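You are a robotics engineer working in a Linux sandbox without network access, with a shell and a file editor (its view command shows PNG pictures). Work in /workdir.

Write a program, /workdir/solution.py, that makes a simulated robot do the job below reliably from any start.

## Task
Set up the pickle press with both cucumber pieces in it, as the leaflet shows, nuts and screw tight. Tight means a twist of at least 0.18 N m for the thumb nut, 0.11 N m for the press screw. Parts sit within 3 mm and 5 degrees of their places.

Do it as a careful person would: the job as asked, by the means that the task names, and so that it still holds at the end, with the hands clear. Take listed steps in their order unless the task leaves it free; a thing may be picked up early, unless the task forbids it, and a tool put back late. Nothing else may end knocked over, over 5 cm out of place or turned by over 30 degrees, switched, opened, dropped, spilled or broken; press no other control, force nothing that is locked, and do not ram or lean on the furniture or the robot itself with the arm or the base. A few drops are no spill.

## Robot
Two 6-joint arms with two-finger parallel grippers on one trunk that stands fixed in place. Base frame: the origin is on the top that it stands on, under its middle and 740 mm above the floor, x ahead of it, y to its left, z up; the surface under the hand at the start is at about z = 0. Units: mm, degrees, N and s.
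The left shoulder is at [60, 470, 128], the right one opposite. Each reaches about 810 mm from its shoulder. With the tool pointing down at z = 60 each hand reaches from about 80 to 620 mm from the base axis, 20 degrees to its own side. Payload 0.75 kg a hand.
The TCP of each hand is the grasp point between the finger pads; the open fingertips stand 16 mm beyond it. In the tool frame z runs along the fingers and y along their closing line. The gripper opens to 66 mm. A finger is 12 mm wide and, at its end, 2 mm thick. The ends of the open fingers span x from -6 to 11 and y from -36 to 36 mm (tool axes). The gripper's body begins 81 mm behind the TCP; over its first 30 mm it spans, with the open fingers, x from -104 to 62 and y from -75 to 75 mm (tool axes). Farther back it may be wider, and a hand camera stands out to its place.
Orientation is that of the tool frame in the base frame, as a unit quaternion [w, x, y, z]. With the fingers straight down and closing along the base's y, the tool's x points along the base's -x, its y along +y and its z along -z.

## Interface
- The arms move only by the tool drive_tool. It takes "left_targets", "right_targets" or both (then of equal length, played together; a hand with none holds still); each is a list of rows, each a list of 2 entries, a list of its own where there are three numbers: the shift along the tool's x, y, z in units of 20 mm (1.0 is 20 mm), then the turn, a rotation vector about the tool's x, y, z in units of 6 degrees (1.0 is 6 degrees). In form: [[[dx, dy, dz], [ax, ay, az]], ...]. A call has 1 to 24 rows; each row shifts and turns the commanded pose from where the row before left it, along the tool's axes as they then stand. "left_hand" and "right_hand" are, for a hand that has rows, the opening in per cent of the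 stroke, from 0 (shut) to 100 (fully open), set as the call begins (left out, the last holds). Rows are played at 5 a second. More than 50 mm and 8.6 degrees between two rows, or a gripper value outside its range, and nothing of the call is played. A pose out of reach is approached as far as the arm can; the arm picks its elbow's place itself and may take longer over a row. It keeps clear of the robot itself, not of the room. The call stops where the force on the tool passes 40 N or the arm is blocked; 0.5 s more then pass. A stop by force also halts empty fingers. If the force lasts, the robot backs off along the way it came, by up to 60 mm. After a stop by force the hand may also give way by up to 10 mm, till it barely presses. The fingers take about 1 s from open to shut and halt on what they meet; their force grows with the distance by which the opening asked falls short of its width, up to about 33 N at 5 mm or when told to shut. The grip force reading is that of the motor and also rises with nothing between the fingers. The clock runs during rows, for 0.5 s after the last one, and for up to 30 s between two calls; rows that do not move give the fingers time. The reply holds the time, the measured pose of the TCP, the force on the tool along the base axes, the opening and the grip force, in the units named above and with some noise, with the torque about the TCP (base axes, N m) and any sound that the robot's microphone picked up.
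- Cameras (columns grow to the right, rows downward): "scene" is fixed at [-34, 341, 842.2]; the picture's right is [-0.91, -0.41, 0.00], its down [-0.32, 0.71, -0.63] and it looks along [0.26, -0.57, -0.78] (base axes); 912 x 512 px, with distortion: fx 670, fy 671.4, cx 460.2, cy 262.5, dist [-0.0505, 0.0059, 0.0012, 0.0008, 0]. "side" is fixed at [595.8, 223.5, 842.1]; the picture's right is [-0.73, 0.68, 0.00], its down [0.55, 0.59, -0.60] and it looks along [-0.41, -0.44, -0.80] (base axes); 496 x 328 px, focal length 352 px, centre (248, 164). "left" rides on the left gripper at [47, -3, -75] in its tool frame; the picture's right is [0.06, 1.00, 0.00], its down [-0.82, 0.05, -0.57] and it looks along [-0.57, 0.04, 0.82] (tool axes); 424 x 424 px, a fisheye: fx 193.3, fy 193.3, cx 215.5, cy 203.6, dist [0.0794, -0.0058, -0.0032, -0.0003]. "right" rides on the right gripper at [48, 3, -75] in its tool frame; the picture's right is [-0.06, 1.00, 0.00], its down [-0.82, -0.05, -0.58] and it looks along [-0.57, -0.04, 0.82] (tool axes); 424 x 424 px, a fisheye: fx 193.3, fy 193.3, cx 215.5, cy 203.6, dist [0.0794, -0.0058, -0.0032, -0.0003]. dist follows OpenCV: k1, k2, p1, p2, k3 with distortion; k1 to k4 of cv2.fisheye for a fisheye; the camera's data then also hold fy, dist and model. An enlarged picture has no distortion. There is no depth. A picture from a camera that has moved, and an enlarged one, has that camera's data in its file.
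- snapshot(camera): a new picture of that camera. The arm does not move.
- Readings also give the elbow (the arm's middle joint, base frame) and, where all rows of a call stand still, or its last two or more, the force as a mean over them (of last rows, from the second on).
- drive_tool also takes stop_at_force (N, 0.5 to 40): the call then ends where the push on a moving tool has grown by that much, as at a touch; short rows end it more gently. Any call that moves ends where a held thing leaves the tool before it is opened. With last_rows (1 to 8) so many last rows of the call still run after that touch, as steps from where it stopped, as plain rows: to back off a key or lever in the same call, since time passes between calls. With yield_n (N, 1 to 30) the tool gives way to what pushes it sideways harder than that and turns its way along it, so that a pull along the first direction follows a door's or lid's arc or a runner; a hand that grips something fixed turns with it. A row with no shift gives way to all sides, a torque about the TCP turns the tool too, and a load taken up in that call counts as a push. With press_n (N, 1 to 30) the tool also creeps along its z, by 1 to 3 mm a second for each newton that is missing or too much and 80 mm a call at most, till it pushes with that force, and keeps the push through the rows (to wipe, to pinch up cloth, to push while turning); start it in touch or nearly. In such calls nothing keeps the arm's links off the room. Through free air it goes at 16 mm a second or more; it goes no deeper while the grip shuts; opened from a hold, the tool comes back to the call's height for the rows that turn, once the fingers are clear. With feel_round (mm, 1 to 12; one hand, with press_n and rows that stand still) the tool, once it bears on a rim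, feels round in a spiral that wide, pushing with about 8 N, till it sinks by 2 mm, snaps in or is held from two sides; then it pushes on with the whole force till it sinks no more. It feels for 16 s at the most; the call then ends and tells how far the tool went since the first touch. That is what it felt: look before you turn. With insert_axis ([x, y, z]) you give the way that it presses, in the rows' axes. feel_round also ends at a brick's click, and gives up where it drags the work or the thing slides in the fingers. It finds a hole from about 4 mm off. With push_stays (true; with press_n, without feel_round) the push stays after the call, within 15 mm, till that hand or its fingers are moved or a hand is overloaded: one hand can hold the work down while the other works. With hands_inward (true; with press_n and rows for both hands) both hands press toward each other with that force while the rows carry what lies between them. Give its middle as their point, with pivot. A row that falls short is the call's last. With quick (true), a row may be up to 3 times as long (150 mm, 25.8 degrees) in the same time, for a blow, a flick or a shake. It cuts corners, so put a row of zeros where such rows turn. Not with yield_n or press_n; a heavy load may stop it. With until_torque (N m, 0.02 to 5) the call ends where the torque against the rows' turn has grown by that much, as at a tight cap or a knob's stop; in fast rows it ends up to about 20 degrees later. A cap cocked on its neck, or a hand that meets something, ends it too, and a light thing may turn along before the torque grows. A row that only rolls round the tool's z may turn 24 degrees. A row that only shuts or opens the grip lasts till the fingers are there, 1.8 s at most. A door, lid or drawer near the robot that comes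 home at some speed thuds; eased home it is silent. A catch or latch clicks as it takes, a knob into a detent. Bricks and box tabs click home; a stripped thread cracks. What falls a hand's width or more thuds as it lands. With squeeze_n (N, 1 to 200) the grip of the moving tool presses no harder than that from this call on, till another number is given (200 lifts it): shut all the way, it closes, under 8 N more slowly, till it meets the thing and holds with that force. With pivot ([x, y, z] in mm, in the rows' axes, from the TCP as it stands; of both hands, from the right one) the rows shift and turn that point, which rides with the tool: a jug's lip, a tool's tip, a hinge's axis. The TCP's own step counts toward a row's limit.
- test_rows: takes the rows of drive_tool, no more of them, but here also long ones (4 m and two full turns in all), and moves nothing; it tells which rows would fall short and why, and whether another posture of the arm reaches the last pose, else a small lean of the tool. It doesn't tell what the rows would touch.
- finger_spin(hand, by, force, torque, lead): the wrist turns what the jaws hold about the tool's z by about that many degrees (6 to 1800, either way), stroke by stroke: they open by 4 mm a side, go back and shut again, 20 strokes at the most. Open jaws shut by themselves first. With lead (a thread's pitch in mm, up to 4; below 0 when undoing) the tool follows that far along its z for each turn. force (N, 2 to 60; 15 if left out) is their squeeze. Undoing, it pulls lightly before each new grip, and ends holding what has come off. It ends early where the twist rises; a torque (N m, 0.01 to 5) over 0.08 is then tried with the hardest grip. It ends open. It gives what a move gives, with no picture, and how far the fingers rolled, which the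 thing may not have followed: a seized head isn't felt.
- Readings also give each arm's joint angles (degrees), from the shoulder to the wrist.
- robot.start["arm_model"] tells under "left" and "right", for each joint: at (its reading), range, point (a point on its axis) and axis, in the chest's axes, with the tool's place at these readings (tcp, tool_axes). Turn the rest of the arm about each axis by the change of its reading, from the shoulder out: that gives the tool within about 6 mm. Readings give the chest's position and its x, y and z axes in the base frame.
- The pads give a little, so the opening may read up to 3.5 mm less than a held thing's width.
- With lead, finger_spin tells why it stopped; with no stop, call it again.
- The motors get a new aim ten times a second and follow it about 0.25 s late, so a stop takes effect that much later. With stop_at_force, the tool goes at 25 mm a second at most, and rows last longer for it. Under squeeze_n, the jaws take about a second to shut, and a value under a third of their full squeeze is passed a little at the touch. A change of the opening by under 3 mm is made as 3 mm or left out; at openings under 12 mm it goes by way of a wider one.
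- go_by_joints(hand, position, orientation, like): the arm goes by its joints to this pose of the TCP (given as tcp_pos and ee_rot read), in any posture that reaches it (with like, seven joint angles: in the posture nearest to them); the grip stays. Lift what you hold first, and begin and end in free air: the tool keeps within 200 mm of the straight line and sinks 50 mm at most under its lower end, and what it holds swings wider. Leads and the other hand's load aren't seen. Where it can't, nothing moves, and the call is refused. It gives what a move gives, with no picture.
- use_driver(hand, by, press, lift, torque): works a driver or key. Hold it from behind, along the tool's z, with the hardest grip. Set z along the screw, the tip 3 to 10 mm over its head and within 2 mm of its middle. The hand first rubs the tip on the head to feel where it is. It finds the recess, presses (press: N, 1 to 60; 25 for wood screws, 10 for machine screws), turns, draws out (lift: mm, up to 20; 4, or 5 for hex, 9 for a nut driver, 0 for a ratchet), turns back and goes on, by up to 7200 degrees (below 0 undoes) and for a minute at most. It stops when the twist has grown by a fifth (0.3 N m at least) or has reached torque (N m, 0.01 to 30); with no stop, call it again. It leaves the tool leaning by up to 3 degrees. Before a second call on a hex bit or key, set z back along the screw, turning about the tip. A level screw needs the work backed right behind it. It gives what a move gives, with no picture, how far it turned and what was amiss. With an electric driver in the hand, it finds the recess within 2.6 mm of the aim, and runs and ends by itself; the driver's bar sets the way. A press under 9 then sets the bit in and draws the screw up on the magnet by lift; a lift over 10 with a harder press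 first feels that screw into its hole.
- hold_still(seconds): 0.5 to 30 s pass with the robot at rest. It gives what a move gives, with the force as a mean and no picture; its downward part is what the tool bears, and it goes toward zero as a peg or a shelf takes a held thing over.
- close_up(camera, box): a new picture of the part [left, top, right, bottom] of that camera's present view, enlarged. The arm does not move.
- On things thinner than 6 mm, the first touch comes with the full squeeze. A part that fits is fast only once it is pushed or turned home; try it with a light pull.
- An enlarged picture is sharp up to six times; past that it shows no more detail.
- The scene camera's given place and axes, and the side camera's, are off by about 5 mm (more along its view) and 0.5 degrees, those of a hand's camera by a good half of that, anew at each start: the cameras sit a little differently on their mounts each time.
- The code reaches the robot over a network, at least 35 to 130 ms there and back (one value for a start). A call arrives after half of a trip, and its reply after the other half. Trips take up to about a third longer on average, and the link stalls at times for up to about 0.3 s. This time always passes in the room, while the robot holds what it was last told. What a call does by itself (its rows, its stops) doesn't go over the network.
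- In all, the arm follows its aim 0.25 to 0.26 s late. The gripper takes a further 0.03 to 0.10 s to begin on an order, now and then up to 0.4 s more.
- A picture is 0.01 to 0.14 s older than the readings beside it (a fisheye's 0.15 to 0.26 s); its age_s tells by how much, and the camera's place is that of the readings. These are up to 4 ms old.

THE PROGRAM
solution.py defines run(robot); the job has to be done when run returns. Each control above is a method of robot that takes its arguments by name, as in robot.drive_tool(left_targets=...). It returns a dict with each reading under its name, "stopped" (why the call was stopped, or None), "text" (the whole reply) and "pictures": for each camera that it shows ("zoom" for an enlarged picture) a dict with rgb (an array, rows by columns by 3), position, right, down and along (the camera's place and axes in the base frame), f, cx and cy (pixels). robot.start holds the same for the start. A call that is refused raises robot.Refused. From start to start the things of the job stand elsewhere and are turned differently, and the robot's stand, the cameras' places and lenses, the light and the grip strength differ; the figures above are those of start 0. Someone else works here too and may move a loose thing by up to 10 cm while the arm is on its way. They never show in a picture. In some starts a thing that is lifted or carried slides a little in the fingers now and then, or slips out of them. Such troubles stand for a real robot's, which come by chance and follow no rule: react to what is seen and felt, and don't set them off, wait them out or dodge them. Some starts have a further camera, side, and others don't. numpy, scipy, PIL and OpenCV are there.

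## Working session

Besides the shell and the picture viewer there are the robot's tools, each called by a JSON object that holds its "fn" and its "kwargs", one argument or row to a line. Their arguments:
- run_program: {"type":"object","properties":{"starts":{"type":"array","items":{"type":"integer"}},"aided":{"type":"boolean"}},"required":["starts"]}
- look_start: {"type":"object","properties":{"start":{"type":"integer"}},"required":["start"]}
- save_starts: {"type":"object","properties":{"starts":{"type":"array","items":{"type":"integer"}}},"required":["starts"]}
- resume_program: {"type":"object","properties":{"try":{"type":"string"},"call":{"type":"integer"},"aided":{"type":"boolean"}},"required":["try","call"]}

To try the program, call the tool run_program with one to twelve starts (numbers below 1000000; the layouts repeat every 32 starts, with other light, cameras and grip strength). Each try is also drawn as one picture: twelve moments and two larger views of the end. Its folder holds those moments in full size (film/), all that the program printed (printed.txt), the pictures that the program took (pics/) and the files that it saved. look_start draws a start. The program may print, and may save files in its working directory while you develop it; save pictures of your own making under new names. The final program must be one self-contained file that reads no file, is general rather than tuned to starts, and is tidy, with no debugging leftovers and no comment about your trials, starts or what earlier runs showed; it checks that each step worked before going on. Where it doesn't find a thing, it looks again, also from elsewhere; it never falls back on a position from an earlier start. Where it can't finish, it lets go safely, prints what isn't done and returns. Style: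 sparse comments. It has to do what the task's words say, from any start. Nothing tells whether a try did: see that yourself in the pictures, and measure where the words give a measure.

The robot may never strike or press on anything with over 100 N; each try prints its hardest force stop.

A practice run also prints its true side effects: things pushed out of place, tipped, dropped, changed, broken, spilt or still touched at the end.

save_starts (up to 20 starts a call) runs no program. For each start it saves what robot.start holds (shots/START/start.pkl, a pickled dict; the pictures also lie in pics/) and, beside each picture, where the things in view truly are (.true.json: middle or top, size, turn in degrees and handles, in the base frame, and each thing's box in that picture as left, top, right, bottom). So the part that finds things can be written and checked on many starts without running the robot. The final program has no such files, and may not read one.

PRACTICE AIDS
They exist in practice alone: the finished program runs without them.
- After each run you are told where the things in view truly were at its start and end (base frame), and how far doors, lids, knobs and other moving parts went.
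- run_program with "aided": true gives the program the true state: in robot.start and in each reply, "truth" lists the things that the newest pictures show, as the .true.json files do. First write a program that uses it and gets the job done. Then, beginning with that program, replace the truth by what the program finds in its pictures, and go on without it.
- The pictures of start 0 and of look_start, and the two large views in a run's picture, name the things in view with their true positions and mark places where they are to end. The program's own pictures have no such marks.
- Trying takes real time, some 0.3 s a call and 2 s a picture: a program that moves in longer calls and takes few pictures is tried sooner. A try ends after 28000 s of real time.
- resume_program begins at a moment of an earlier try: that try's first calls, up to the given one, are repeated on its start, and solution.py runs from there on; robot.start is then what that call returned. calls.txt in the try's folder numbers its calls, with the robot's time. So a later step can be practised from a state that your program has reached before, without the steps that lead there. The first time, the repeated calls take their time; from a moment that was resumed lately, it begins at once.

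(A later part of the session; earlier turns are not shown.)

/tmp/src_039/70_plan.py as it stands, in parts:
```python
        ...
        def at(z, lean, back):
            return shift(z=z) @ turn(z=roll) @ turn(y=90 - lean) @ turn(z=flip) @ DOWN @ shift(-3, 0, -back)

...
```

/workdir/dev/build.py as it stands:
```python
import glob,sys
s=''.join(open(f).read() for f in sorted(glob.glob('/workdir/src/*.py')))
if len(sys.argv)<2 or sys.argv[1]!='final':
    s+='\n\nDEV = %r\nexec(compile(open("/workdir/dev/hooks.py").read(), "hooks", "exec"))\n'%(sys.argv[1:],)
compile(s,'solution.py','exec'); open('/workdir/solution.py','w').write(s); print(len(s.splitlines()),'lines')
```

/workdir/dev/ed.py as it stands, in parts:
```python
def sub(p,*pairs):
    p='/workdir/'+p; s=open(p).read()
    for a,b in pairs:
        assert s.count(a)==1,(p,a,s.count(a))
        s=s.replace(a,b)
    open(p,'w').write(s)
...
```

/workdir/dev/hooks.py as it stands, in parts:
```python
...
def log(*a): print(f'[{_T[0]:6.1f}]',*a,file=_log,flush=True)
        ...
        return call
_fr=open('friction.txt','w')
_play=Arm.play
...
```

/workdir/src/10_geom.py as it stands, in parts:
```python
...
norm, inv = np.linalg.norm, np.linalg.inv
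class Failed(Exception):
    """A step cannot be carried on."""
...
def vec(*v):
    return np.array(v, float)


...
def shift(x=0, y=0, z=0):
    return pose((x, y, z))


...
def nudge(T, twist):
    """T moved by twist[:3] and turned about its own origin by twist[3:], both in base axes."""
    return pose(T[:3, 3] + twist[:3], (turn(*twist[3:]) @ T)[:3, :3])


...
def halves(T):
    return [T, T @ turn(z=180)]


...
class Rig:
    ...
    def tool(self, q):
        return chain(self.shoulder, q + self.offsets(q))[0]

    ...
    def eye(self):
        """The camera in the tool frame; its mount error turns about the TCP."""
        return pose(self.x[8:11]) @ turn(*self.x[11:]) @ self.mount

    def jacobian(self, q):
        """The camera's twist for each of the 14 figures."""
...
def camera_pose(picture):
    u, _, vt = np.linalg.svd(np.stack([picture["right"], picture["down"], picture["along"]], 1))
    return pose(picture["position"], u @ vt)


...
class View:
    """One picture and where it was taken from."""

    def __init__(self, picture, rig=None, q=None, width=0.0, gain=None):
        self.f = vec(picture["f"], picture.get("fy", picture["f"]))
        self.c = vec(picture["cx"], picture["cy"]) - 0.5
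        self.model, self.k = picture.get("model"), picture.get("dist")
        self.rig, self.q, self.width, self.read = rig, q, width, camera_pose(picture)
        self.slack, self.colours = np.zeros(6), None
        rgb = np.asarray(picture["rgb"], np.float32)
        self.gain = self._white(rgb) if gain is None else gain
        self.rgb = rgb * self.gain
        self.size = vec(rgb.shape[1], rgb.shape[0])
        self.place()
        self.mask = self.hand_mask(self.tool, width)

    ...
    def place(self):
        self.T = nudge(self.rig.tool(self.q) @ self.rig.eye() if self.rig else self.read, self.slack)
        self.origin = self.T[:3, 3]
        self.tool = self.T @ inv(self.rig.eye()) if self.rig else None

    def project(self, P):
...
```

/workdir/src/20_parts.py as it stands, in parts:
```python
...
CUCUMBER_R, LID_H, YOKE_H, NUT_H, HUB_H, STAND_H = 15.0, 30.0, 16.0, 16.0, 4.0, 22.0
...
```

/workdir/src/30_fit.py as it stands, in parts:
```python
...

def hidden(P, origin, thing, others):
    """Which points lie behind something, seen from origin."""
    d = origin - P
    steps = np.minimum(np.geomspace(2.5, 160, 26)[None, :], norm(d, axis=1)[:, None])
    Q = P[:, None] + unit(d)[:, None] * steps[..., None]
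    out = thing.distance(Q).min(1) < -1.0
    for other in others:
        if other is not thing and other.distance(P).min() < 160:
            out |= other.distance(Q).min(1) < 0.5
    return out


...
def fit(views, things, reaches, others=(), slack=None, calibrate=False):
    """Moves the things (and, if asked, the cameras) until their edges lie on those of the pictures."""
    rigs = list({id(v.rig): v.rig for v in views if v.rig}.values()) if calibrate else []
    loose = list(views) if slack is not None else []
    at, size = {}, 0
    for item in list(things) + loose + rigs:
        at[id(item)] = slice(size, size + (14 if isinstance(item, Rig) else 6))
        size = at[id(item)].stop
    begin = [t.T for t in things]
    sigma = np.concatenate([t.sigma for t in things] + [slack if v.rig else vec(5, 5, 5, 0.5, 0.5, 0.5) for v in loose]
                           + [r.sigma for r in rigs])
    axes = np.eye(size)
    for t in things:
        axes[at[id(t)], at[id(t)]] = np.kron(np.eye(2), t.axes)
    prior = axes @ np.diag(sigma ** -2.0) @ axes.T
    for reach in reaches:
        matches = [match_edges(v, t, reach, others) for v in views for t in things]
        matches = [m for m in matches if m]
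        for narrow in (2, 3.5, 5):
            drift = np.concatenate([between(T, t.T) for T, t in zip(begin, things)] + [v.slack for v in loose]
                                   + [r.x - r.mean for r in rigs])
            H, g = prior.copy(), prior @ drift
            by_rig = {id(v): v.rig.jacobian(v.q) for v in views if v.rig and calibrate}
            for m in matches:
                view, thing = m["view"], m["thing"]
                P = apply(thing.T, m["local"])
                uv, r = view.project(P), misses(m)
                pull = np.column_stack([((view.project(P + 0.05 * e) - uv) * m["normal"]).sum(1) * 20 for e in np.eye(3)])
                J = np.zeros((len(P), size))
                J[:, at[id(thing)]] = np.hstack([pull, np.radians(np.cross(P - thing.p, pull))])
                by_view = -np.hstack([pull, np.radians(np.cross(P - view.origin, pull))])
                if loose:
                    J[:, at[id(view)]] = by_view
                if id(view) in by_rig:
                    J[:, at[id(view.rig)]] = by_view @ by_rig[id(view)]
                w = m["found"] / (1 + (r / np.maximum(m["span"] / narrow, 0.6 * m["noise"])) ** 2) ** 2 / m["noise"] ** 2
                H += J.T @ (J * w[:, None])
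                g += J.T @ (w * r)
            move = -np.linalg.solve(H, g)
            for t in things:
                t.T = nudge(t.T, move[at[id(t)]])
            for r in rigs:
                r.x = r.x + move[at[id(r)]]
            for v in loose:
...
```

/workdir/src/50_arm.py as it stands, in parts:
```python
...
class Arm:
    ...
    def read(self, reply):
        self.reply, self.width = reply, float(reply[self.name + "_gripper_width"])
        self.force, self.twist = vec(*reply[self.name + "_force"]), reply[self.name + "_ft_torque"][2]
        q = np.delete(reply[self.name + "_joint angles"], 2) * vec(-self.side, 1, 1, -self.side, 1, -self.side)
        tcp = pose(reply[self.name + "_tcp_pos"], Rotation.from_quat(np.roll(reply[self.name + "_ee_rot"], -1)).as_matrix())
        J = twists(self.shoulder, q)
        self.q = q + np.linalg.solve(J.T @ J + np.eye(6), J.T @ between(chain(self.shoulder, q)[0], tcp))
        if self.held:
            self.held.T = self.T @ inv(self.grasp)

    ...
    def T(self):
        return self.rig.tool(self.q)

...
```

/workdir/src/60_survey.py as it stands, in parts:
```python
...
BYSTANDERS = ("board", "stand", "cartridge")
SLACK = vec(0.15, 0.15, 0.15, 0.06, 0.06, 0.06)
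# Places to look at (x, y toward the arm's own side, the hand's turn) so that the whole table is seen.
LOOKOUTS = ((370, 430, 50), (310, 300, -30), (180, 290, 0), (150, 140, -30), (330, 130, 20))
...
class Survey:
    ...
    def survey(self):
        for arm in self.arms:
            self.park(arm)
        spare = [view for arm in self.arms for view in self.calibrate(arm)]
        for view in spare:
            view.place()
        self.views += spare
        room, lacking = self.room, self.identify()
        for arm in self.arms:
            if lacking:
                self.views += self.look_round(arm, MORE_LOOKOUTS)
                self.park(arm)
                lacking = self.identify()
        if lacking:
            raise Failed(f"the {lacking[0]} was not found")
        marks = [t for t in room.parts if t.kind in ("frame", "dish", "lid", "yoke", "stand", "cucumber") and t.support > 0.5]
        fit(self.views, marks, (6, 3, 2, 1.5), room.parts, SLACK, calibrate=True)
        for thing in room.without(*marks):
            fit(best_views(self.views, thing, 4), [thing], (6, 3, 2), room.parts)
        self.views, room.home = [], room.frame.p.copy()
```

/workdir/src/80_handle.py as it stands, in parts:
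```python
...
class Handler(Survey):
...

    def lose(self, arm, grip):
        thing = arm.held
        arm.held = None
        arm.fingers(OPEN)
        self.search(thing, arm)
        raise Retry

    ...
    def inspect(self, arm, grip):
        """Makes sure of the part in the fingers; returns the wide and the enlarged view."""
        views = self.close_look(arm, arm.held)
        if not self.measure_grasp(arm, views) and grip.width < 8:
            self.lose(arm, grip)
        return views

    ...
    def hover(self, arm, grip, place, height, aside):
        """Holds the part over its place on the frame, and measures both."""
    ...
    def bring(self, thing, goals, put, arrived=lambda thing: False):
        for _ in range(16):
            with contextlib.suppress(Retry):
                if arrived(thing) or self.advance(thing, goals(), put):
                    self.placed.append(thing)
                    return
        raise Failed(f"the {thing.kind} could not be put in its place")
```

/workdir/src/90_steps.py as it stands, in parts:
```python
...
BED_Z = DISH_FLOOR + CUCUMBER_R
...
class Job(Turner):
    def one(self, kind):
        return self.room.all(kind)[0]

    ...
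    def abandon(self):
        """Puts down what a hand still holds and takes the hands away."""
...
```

```bash
cd /workdir; cat src/20_parts.py
```

```text
# ---------------------------------------------------------------- the parts

BASE_TOP, SEAT_Z, SEAT_TOP, SHOULDER_Z, STUD_TOP, POST_X = 20.0, 22.0, 28.0, 92.0, 124.0, 90.0
DISH_L, DISH_W, DISH_H, DISH_WALL, DISH_FLOOR = 130.0, 85.0, 50.0, 3.0, 4.0
CUCUMBER_R, LID_H, YOKE_H, NUT_H, HUB_H, STAND_H = 15.0, 30.0, 16.0, 16.0, 4.0, 22.0
KNOB_HALF, LOBES, SCREW_TIP = 9.0, 1.4, -51.0
NUT_START, NUT_END, SCREW_START, SCREW_END = 115.0, 108.0, 154.0, 137.0

# Solids are upright prisms: length, width, corner radius, bottom, top, x of the middle, wall.
SOLIDS = {
    "frame": [(224, 130, 2, 0, BASE_TOP, 0, 0), (147, 102, 12, BASE_TOP, SEAT_TOP, 0, 6)]
    + [(16, 16, 8, BASE_TOP, SHOULDER_Z, x, 0) for x in (-POST_X, POST_X)]
    + [(8, 8, 4, SHOULDER_Z, STUD_TOP, x, 0) for x in (-POST_X, POST_X)],
    "dish": [(DISH_L, DISH_W, 10, 0, DISH_H, 0, DISH_WALL), (DISH_L, DISH_W, 10, 0, DISH_FLOOR, 0, 0)],
    "cucumber": [(30, 30, 15, -50, 50, 0, 0)],
    "lid": [(118, 73, 8, 0, 8, 0, 0), (28, 28, 14, 8, LID_H, 0, 0)],
    "yoke": [(216, 34, 1, 0, YOKE_H, 0, 0)],
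    "nut": [(28, 28, 14, HUB_H, NUT_H, 0, 0), (17, 17, 8.5, 0, HUB_H, 0, 0)],
    "screw": [(42, 42, 21, -KNOB_HALF, KNOB_HALF, 0, 0), (12, 12, 6, SCREW_TIP, -KNOB_HALF, 0, 0)],
    "stand": [(48, 48, 1, 0, STAND_H, 0, 0)],
    "board": [(100, 112, 1, 0, 9, 0, 0)],
    "cartridge": [(54, 54, 27, 0, 75, 0, 0)],
}


def prism_distance(P, solid):
    length, width, r, bottom, top, x, wall = solid
    a, b = np.abs(P[..., 0] - x) - length / 2 + r, np.abs(P[..., 1]) - width / 2 + r
    side = np.hypot(np.maximum(a, 0), np.maximum(b, 0)) + np.minimum(np.maximum(a, b), 0) - r
    if wall:
        side = np.abs(side + wall / 2) - wall / 2
    up = np.maximum(bottom - P[..., 2], P[..., 2] - top)
    return np.hypot(np.maximum(side, 0), np.maximum(up, 0)) + np.minimum(np.maximum(side, up), 0)


@lru_cache(maxsize=None)
def rim_points(length, width, r, step=4.0):
    """Points round a rounded rectangle, with their outward normals."""
    points, normals = [], []
    for k in range(4):
        a, b = (length / 2, width / 2) if k % 2 == 0 else (width / 2, length / 2)
        n, m = int(2 * (b - r) / step), (int(np.clip(r / 2, 4, 7)) if r > 2.5 else 0)
        arc = (np.arange(m) + 0.5) * np.pi / 2 / max(m, 1)
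        out = np.column_stack([np.cos(arc), np.sin(arc), 0 * arc])
        side = np.column_stack([np.full(n, a), ((np.arange(n) + 0.5) / max(n, 1) * 2 - 1) * (b - r), np.zeros(n)])
        R = turn(z=90 * k)
        points.append(apply(R, np.vstack([side, vec(a - r, b - r, 0) + r * out])))
        normals.append(apply(R, np.vstack([np.tile(vec(1, 0, 0), (n, 1)), out])))
    return np.vstack(points), np.vstack(normals)


# An edge is (points, tangents, outward directions, look); the look says what changes across it.

def loop(length, width, r, z, look, x=0.0):
    P, N = rim_points(length, width, r)
    return P + (x, 0, z), np.cross((0, 0, 1), N), N, look


def ring(r, z, look, x=0.0):
    return loop(2 * r, 2 * r, r, z, look, x)


def outline(eye, length, width, r, bottom, top, look):
    P, T, N, _ = loop(length, width, r, 0, look)
    near = ((eye - P) * N).sum(1) > 0
    if eye[2] < bottom:
        near = ~near
    P[:, 2] = np.where(near, bottom, top)
    return P, T, N, look


def end_arc(eye, r, z, outward, look):
    """The half of an end face's rim that is part of the outline."""
    P, T, N, _ = ring(r, z, look)
    keep = (unit(eye - P) * N).sum(1) * np.sign((z - eye[2]) * outward) > 0.12
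    return P[keep], T[keep], unit(N[keep] + (0, 0, outward)), look


def knob_rims(eye, outward):
    """At a grazing angle the knob's end face may look pale, and then its near rim shows."""
    slope = (eye[2] * outward - 8) / norm(eye[:2])
    P, T, N, look = ring(20.2, 8.3 * outward, "band")
    near = ((unit(eye - P) * N).sum(1) > 0.12) & (-0.45 < slope < (0.25 if outward > 0 else 0.05))
    rims = [(P[near], T[near], 0 * N[near] + (0, 0, outward), look)]
    return rims if -0.45 < slope < 0.05 else rims + [end_arc(eye, 20.6, 7.6 * outward, outward, "red")]


def flanks(eye, r, bottom, top, look, x=0.0):
    d = eye[:2] - (x, 0)
    z = np.linspace(bottom, top, max(3, int((top - bottom) / 2.5)) if norm(d) > 1.3 * r else 0)
    a = np.arctan2(d[1], d[0]) + np.arccos(min(1, r / (norm(d) + 1e-9))) * np.repeat([1, -1], len(z))
    N = np.column_stack([np.cos(a), np.sin(a), 0 * a])
    return r * N + np.column_stack([0 * a + x, 0 * a, np.tile(z, 2)]), np.tile(vec(0, 0, 1), (len(a), 1)), N, look


def edges_of(kind, eye):
    if kind == "frame":
        studs = [e for x in (-POST_X, POST_X)
                 for e in (flanks(eye, 4, SHOULDER_Z + 3, STUD_TOP - 2, "steel", x), ring(3, STUD_TOP, "steel", x))]
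        return [outline(eye, 224, 130, 1, 0, BASE_TOP, "wood")] + studs
    if kind == "dish":
        return [loop(DISH_L - 2.4, DISH_W - 2.4, 8.8, DISH_H - 0.8, "bead")]
    if kind == "cucumber":
        return [flanks(eye, 14.7, -48, 48, "green")] + [
            end_arc(eye, 14.7, 49.8 * s, s, "green") for s in (-1, 1)]
    if kind == "lid":
        return [outline(eye, 117.2, 72.2, 8, 0, 8, "wood"), ring(10.5, LID_H, "disc")]
    if kind == "yoke":
        return [outline(eye, 215.6, 33.6, 1, 0, YOKE_H, "wood"), ring(6.5, YOKE_H, "hole"), ring(12, YOKE_H, "insert")] + [
            ring(4.6, YOKE_H, "hole", x) for x in (-POST_X, POST_X)]
    if kind == "nut":
        rise = unit(eye - (0, 0, NUT_H / 2))[2]
        if abs(rise) > 0.55:
            return [ring(13.85, NUT_H if rise > 0 else HUB_H, "brass"), ring(4.37, NUT_H if rise > 0 else 0.8, "bore")]
        return [flanks(eye, 13.5, HUB_H + 1, NUT_H - 1, "brass"), flanks(eye, 8.5, 0.5, HUB_H - 1, "brass")] + [
            end_arc(eye, r, z, way, "brass") for r, z, way in ((13.7, NUT_H, 1), (13.7, HUB_H, -1), (8.5, 0, -1))]
    if kind == "screw":
        return [flanks(eye, 5.8, SCREW_TIP + 9, -12, "steel"), end_arc(eye, 3.8, SCREW_TIP + 0.7, -1, "tip"),
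                flanks(eye, 21.2, -5, 5, "red")] + knob_rims(eye, -1) + knob_rims(eye, 1)
    if kind == "stand":
        return [outline(eye, 48, 48, 1, 0, STAND_H, "wood"), ring(6.2, STAND_H, "hole")]
    if kind == "cartridge":
        return [ring(27, 75, "disc")]
    return [outline(eye, 100, 112, 1, 0, 8, "brass")]


# Weights of red, green and blue that give a value which rises outward across the edge.
LOOKS = {
    "wood": (-1, 0, 1), "hole": (1, 0, 0), "bore": (0.5, 0.5, -0.7), "disc": (1, 0, -1), "insert": (0, -0.6, 1),
    "green": (0.5, -1, 0.62), "red": (-1, 1, 0), "brass": (-0.5, -0.5, 1), "dark": (0.4, 0.3, 0.3),
    "bead": (1, 0, -0.6), "band": (0, 1, 0),
}

RESTING = vec(30, 30, 0.3, 0.15, 0.15, 20)


class Thing:
    def __init__(self, kind, T, sigma=RESTING, solids=None):
        self.kind, self.T, self.sigma, self.solids = kind, T, sigma, solids or SOLIDS[kind]
        self.axes = np.eye(3)  # of sigma, which says how far a fit may move the thing
        self.score, self.support, self.seen = 0.0, 0.0, 0

    @property
    def p(self):
        return self.T[:3, 3]

    def distance(self, P):
        Q = apply(inv(self.T), P)
        return np.min([prism_distance(Q, s) for s in self.solids], axis=0)

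    def edges(self, origin):
        return edges_of(self.kind, apply(inv(self.T), origin))

    def skin(self):
        """Points on the surface, in the thing's own frame."""
        return np.vstack([rim_points(length, width, r, 14)[0][::1 + (2 * r == width)] + (x, 0, z)
                          for length, width, r, bottom, top, x, _ in self.solids
                          for z in np.linspace(bottom, top, 2 + int((top - bottom) / 25))])


# The finger's cross-section along the tool's z: z, x from, x to, y from, y to (y from the pad).
FINGER = np.array([(16, -1, 9.5, 0, 2), (-35, -22, 19, 6, 21), (-48, -27, 29, 8, 25), (-60, -31, 27, 9, 25),
                   (-72, -22, 23, 10, 25)], float)


def finger_points(width, side, low=-72.0, high=16.0, step=6.0):
    z = np.linspace(low, high, int((high - low) / step) + 1)
    x0, x1, y0, y1 = (np.interp(z, FINGER[::-1, 0], FINGER[::-1, k]) for k in (1, 2, 3, 4))
    return np.vstack([np.column_stack([x0 + (x1 - x0) * a, side * (width / 2 + y), z])
                      for a in np.linspace(0, 1, 4) for y in (y0, y1)])


def gripper_pieces(width):
    rail = np.array([(x, y, z) for x, z in ((-22, -66), (22, -74)) for y in (-75, -30, 0, 30, 75)], float)
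    return [finger_points(width, s, *span) for s in (-1, 1) for span in ((-35, 16), (-72, -36))] + [rail]


# The rest of the hand as balls (x, y, z, radius): rail, the two cameras, motor and wrist.
BODY = np.array([(0, y, -99, 23) for y in (-56, -28, 0, 28, 56)] + [(48, 0, -82, 17), (30, 0, -105, 20)]
                + [(x, y, z, 22) for x, z in ((-50, -116), (-84, -116), (-99, -128)) for y in (-6, 6)]
                + [(0, 0, z, 38) for z in (-130, -165, -200)], float)
HULL = [(204, 180, 10, -240, -60, -28, 0), (80, 120, 10, -60, 26, 0, 0)]


@lru_cache(maxsize=64)
def hand_balls(width):
    fingers = np.vstack([finger_points(width, s, step=9.0) for s in (-1, 1)])
    return np.vstack([np.column_stack([fingers, np.zeros(len(fingers))]), BODY])


class Fingers(Thing):
    """The open fingers, whose outline shows where the camera sits on the hand."""

    def __init__(self, view):
        super().__init__("fingers", view.tool, vec(4, 4, 4, 1e-3, 1e-3, 1e-3), [(1, 1, 0, 0, 1, 0, 0)])
        self.width = view.width

    def edges(self, origin):
        lines = (((8.5, 0.2, 16), (0, 0.2, 16), (0, -1, 0.5)), ((-1.4, 0.45, 14), (-17, 5.3, -24), (-1, -1, 0)),
                 ((9.8, 2.5, 14), (16.6, 15.1, -20), (1, 1, 0)))
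        out = []
        for side, (a, b, n) in itertools.product((-1, 1), lines):
            mirror = vec(1, side, 1)
            P = (np.linspace(a, b, 14) + (0, self.width / 2, 0)) * mirror
            out.append((P, np.tile(unit(P[1] - P[0]), (14, 1)), np.tile(unit(vec(*n)) * mirror, (14, 1)), "dark"))
        return out
```

```bash
cd /workdir; PYTHONPATH=dev python3 - <<'E'
from ed import *
sub('src/10_geom.py',
('''    """One picture and where it was taken from."""

    def __init__(self, picture, rig=None, q=None, width=0.0, gain=None):''','''    """One picture of a hand's camera and where it was taken from."""

    def __init__(self, picture, rig, q, width, gain=None):'''),
('self.rig, self.q, self.width, self.read = rig, q, width, camera_pose(picture)','self.rig, self.q, self.width = rig, q, width'),
('''        self.T = nudge(self.rig.tool(self.q) @ self.rig.eye() if self.rig else self.read, self.slack)
        self.origin = self.T[:3, 3]
        self.tool = self.T @ inv(self.rig.eye()) if self.rig else None
''','''        self.T = nudge(self.rig.tool(self.q) @ self.rig.eye(), self.slack)
        self.origin, self.tool = self.T[:3, 3], self.T @ inv(self.rig.eye())
'''))
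sub('src/30_fit.py',
('{id(v.rig): v.rig for v in views if v.rig}','{id(v.rig): v.rig for v in views}'),
('''[slack if v.rig else vec(5, 5, 5, 0.5, 0.5, 0.5) for v in loose]
                           + [r.sigma for r in rigs])''','''[slack] * len(loose) + [r.sigma for r in rigs])'''),
('''            by_rig = {id(v): v.rig.jacobian(v.q) for v in views if v.rig and calibrate}
''','''            by_rig = {id(v): v.rig.jacobian(v.q) for v in views if calibrate}
'''))
E
grep -n "slack" src/*.py; awk 'length>130{print FILENAME": "FNR": "length}' src/*.py; python3 - <<'E'
import re,glob,collections
s=''.join(open(f).read() for f in sorted(glob.glob('/workdir/src/*.py')))
import ast
t=ast.parse(s)
names=collections.Counter(re.findall(r'[A-Za-z_]\w*',s))
defs=set()
for n in ast.walk(t):
    if isinstance(n,(ast.FunctionDef,ast.ClassDef)): defs.add(n.name)
    if isinstance(n,ast.Name) and isinstance(n.ctx,ast.Store): defs.add(n.id)
    if isinstance(n,ast.Attribute) and isinstance(n.ctx,ast.Store): defs.add(n.attr)
    if isinstance(n,ast.arg): defs.add(n.arg)
print([d for d in defs if names[d]<2])
for f in ast.walk(t):
    if isinstance(f,ast.FunctionDef):
        st={n.id for n in ast.walk(f) if isinstance(n,ast.Name) and isinstance(n.ctx,ast.Store)}|{a.arg for a in f.args.args}
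        ld={n.id for n in ast.walk(f) if isinstance(n,ast.Name) and isinstance(n.ctx,ast.Load)}
        u=st-ld-{'_','self'}
        if u: print(f.name,u)
E
```

```text
src/10_geom.py:202:        self.slack, self.colours = np.zeros(6), None
src/10_geom.py:220:        self.T = nudge(self.rig.tool(self.q) @ self.rig.eye(), self.slack)
src/10_geom.py:250:        self.slack = between(self.T, thing.T @ inv(seen) @ self.T)
src/30_fit.py:96:def fit(views, things, reaches, others=(), slack=None, calibrate=False):
src/30_fit.py:99:    loose = list(views) if slack is not None else []
src/30_fit.py:105:    sigma = np.concatenate([t.sigma for t in things] + [slack] * len(loose) + [r.sigma for r in rigs])
src/30_fit.py:114:            drift = np.concatenate([between(T, t.T) for T, t in zip(begin, things)] + [v.slack for v in loose]
src/30_fit.py:139:                v.slack = v.slack + move[at[id(v)]]
src/60_survey.py:73:        fit(self.views, [room.frame], (3, 2), slack=SLACK, calibrate=True)
src/85_thread.py:73:        felt, slack = 0.0, arm.aim[5] - arm.q[5]
src/85_thread.py:75:            felt = max(0, arm.twist + ROLL_STIFFNESS * (arm.aim[5] - arm.q[5] - slack)) / 2
['run', 'force']
edges {'origin'}
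lose {'grip'}
```

```bash
cd /workdir; PYTHONPATH=dev python3 - <<'E'
from ed import *
import re
sub('src/30_fit.py',
('def fit(views, things, reaches, others=(), slack=None, calibrate=False):','def fit(views, things, reaches, others=(), calibrate=False):'),
('''    rigs = list({id(v.rig): v.rig for v in views}.values()) if calibrate else []
    loose = list(views) if slack is not None else []
''','''    loose = list(views) if calibrate else []
    rigs = list({id(v.rig): v.rig for v in loose}.values())
'''),
('[slack] * len(loose)','[SLACK] * len(loose)'),
('for v in views if calibrate}','for v in loose}'),
('''                by_view = -np.hstack([pull, np.radians(np.cross(P - view.origin, pull))])
                if loose:
                    J[:, at[id(view)]] = by_view
                if id(view) in by_rig:
                    J[:, at[id(view.rig)]] = by_view @ by_rig[id(view)]
''','''                if calibrate:
                    J[:, at[id(view)]] = by_view = -np.hstack([pull, np.radians(np.cross(P - view.origin, pull))])
                    J[:, at[id(view.rig)]] = by_view @ by_rig[id(view)]
'''),
('''def hidden(P, origin''','''SLACK = vec(0.15, 0.15, 0.15, 0.06, 0.06, 0.06)  # how far one view may lie off what its arm's figures say


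def hidden(P, origin'''))
sub('src/60_survey.py',
('SLACK = vec(0.15, 0.15, 0.15, 0.06, 0.06, 0.06)\n',''),
('slack=SLACK, calibrate=True','calibrate=True'),
('room.parts, SLACK, calibrate=True','room.parts, calibrate=True'))
sub('src/50_arm.py',
('''        self.force, self.twist = vec(*reply[self.name + "_force"]), reply[self.name + "_ft_torque"][2]
''','''        self.twist = reply[self.name + "_ft_torque"][2]
'''))
p='/workdir/src/80_handle.py'; s=open(p).read(); s=s.replace('lose(self, arm, grip)','lose(self, arm)').replace('self.lose(arm, grip)','self.lose(arm)'); open(p,'w').write(s)
sub('dev/hooks.py',("_fr=open('friction.txt','w')","Arm.force=property(lambda s:vec(*s.reply[s.name+'_force']))\n_fr=open('friction.txt','w')"))
E
grep -n "lose(" src/*.py; cat > dev/x.py <<'E'
# abandon with a held part
def put(arm, grip, place):
    job.hover(arm, grip, place, 35, 25)
    raise Failed("test")
dish, lid = job.one("dish"), job.one("lid")
job.guide = dish
try:
    job.bring(lid, lambda: halves(dish.T @ shift(z=BED_Z + CUCUMBER_R)), put)
except Failed as e:
    log("abandon", e)
    job.abandon()
    log("lid at", lid.p)
E
grep checkpoint runs/051_start139/log.txt; python3 dev/build.py x 051_start139 load_cucumbers
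```

```text
src/50_arm.py:246:            if lean and np.allclose([A, B], raised):
src/80_handle.py:141:    def lose(self, arm):
src/80_handle.py:160:            self.lose(arm)
src/80_handle.py:196:            self.lose(arm)
src/80_handle.py:269:                self.lose(arm)
[ 122.6] == checkpoint survey call 50
[ 153.6] == checkpoint seat_dish call 70
[ 285.8] == checkpoint load_cucumbers call 141
[ 327.9] == checkpoint lay_lid call 170
[ 365.5] == checkpoint fit_yoke call 196
[ 676.2] == checkpoint tighten_nuts call 382
[ 813.6] == checkpoint tighten_screw call 461
1956 lines
```

{"fn": "resume_program", "kwargs": {
  "try": "051_start139",
  "call": 141
}}

```text
start 139: the program ran to its end; ended at 330 s after 26 calls; force stops 0; side effects: none; picture: runs/052_start139/film.png
truly, at the start (base frame, mm): enamel dish middle [425.0, 82.0, 25.0], turned 32.0 degrees; cucumber piece middle [182.0, 195.0, 15.0], turned -25.0 degrees; cucumber piece middle [170.0, -117.0, 15.0], turned -89.0 degrees; drop lid middle [412.0, -368.0, 15.0], turned 155.0 degrees; yoke bar middle [137.0, -241.0, 8.0], turned -163.0 degrees; thumb nut middle [203.0, -351.0, 8.0], turned -143.0 degrees; thumb nut middle [480.0, -473.0, 8.0], turned -111.0 degrees; press screw middle [272.0, -124.0, 21.0], turned 42.0 degrees; lock knob middle [355.0, 420.0, 159.0], turned -90.0 degrees; filter housing middle [355.0, 420.0, 87.0], turned 90.0 degrees; stained cartridge middle [355.0, 420.0, 70.0], turned 90.0 degrees; leaflet middle [614.0, 450.0, 133.0], turned -90.0 degrees; steel tray middle [335.0, 610.0, 14.0], turned -90.0 degrees; new cartridge middle [335.0, 250.0, 38.0], turned 90.0 degrees; screw stand middle [300.0, -348.0, 11.0], turned -90.0 degrees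; press frame middle [395.0, -170.0, 62.0], turned -90.0 degrees
truly, at the end (base frame, mm): enamel dish middle [395.0, -169.0, 47.0], turned 90.0 degrees; cucumber piece middle [415.0, -166.0, 41.0], turned -89.0 degrees; cucumber piece middle [370.0, -168.0, 41.0], turned -90.0 degrees; drop lid middle [406.0, -381.0, 15.0], turned 90.0 degrees; yoke bar middle [137.0, -241.0, 8.0], turned -163.0 degrees; thumb nut middle [203.0, -351.0, 8.0], turned -143.0 degrees; thumb nut middle [480.0, -473.0, 8.0], turned -111.0 degrees; press screw middle [272.0, -124.0, 21.0], turned 42.0 degrees; lock knob middle [355.0, 420.0, 159.0], turned -90.0 degrees; filter housing middle [355.0, 420.0, 87.0], turned 90.0 degrees; stained cartridge middle [355.0, 420.0, 70.0], turned 90.0 degrees; screw stand middle [300.0, -348.0, 11.0], turned -90.0 degrees; new cartridge middle [335.0, 250.0, 38.0], turned 90.0 degrees; press frame middle [396.0, -170.0, 62.0], turned -90.0 degrees; steel tray middle [335.0, 610.0, 14.0], turned -90.0 degrees; leaflet middle [614.0, 450.0, 133.0], turned -90.0 degrees
```

```bash
cd /workdir; tail -12 runs/052_start139/log.txt | cut -c1-160; python3 dev/build.py
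```

```text
[ 290.9]   refit #144 True lid [ 417.76 -363.44    1.01] h154.7 t0.2 s0.98/196
[ 295.2]   settle [ 2.54 -0.04 -0.29] -> [ 0.9   1.23  1.48 -0.04 -0.48  0.45] 2 True
[ 298.1]   picked #149 w 28.6 off [-0.06 -0.17 -2.95  0.35  0.03  0.07]
[ 305.3]   refit #153 True lid [ 424.33 -154.07   90.06] h91.6 t0.5 s0.84/137
[ 305.3]   inspect #153 w 28.6 off [ 0.01  0.25 -0.54  0.7   0.33 -0.63] lid [ 424.33 -154.07   90.06] h91.6 t0.5 s0.84/137
[ 305.3]   refit #154 True frame [ 399.49 -164.17    0.51] h90.3 t0.2 s0.79/208
[ 305.3]   refit #154 True dish [ 398.39 -163.14   22.81] h90.3 t0.1 s1.00/94
[ 305.3] abandon test
[ 320.0]   sink True [-5.39 -1.8  -2.46] F [ 2.1  0.9 15.1]
[ 320.0]   lower #160 [ 5.39  1.8   0.96 -0.11  0.2  -0.12] F [ 2.1  0.9 15.1]
[ 330.4] lid at [ 405. -375.    0.]
[ 330.4] wall 45
1956 lines
```

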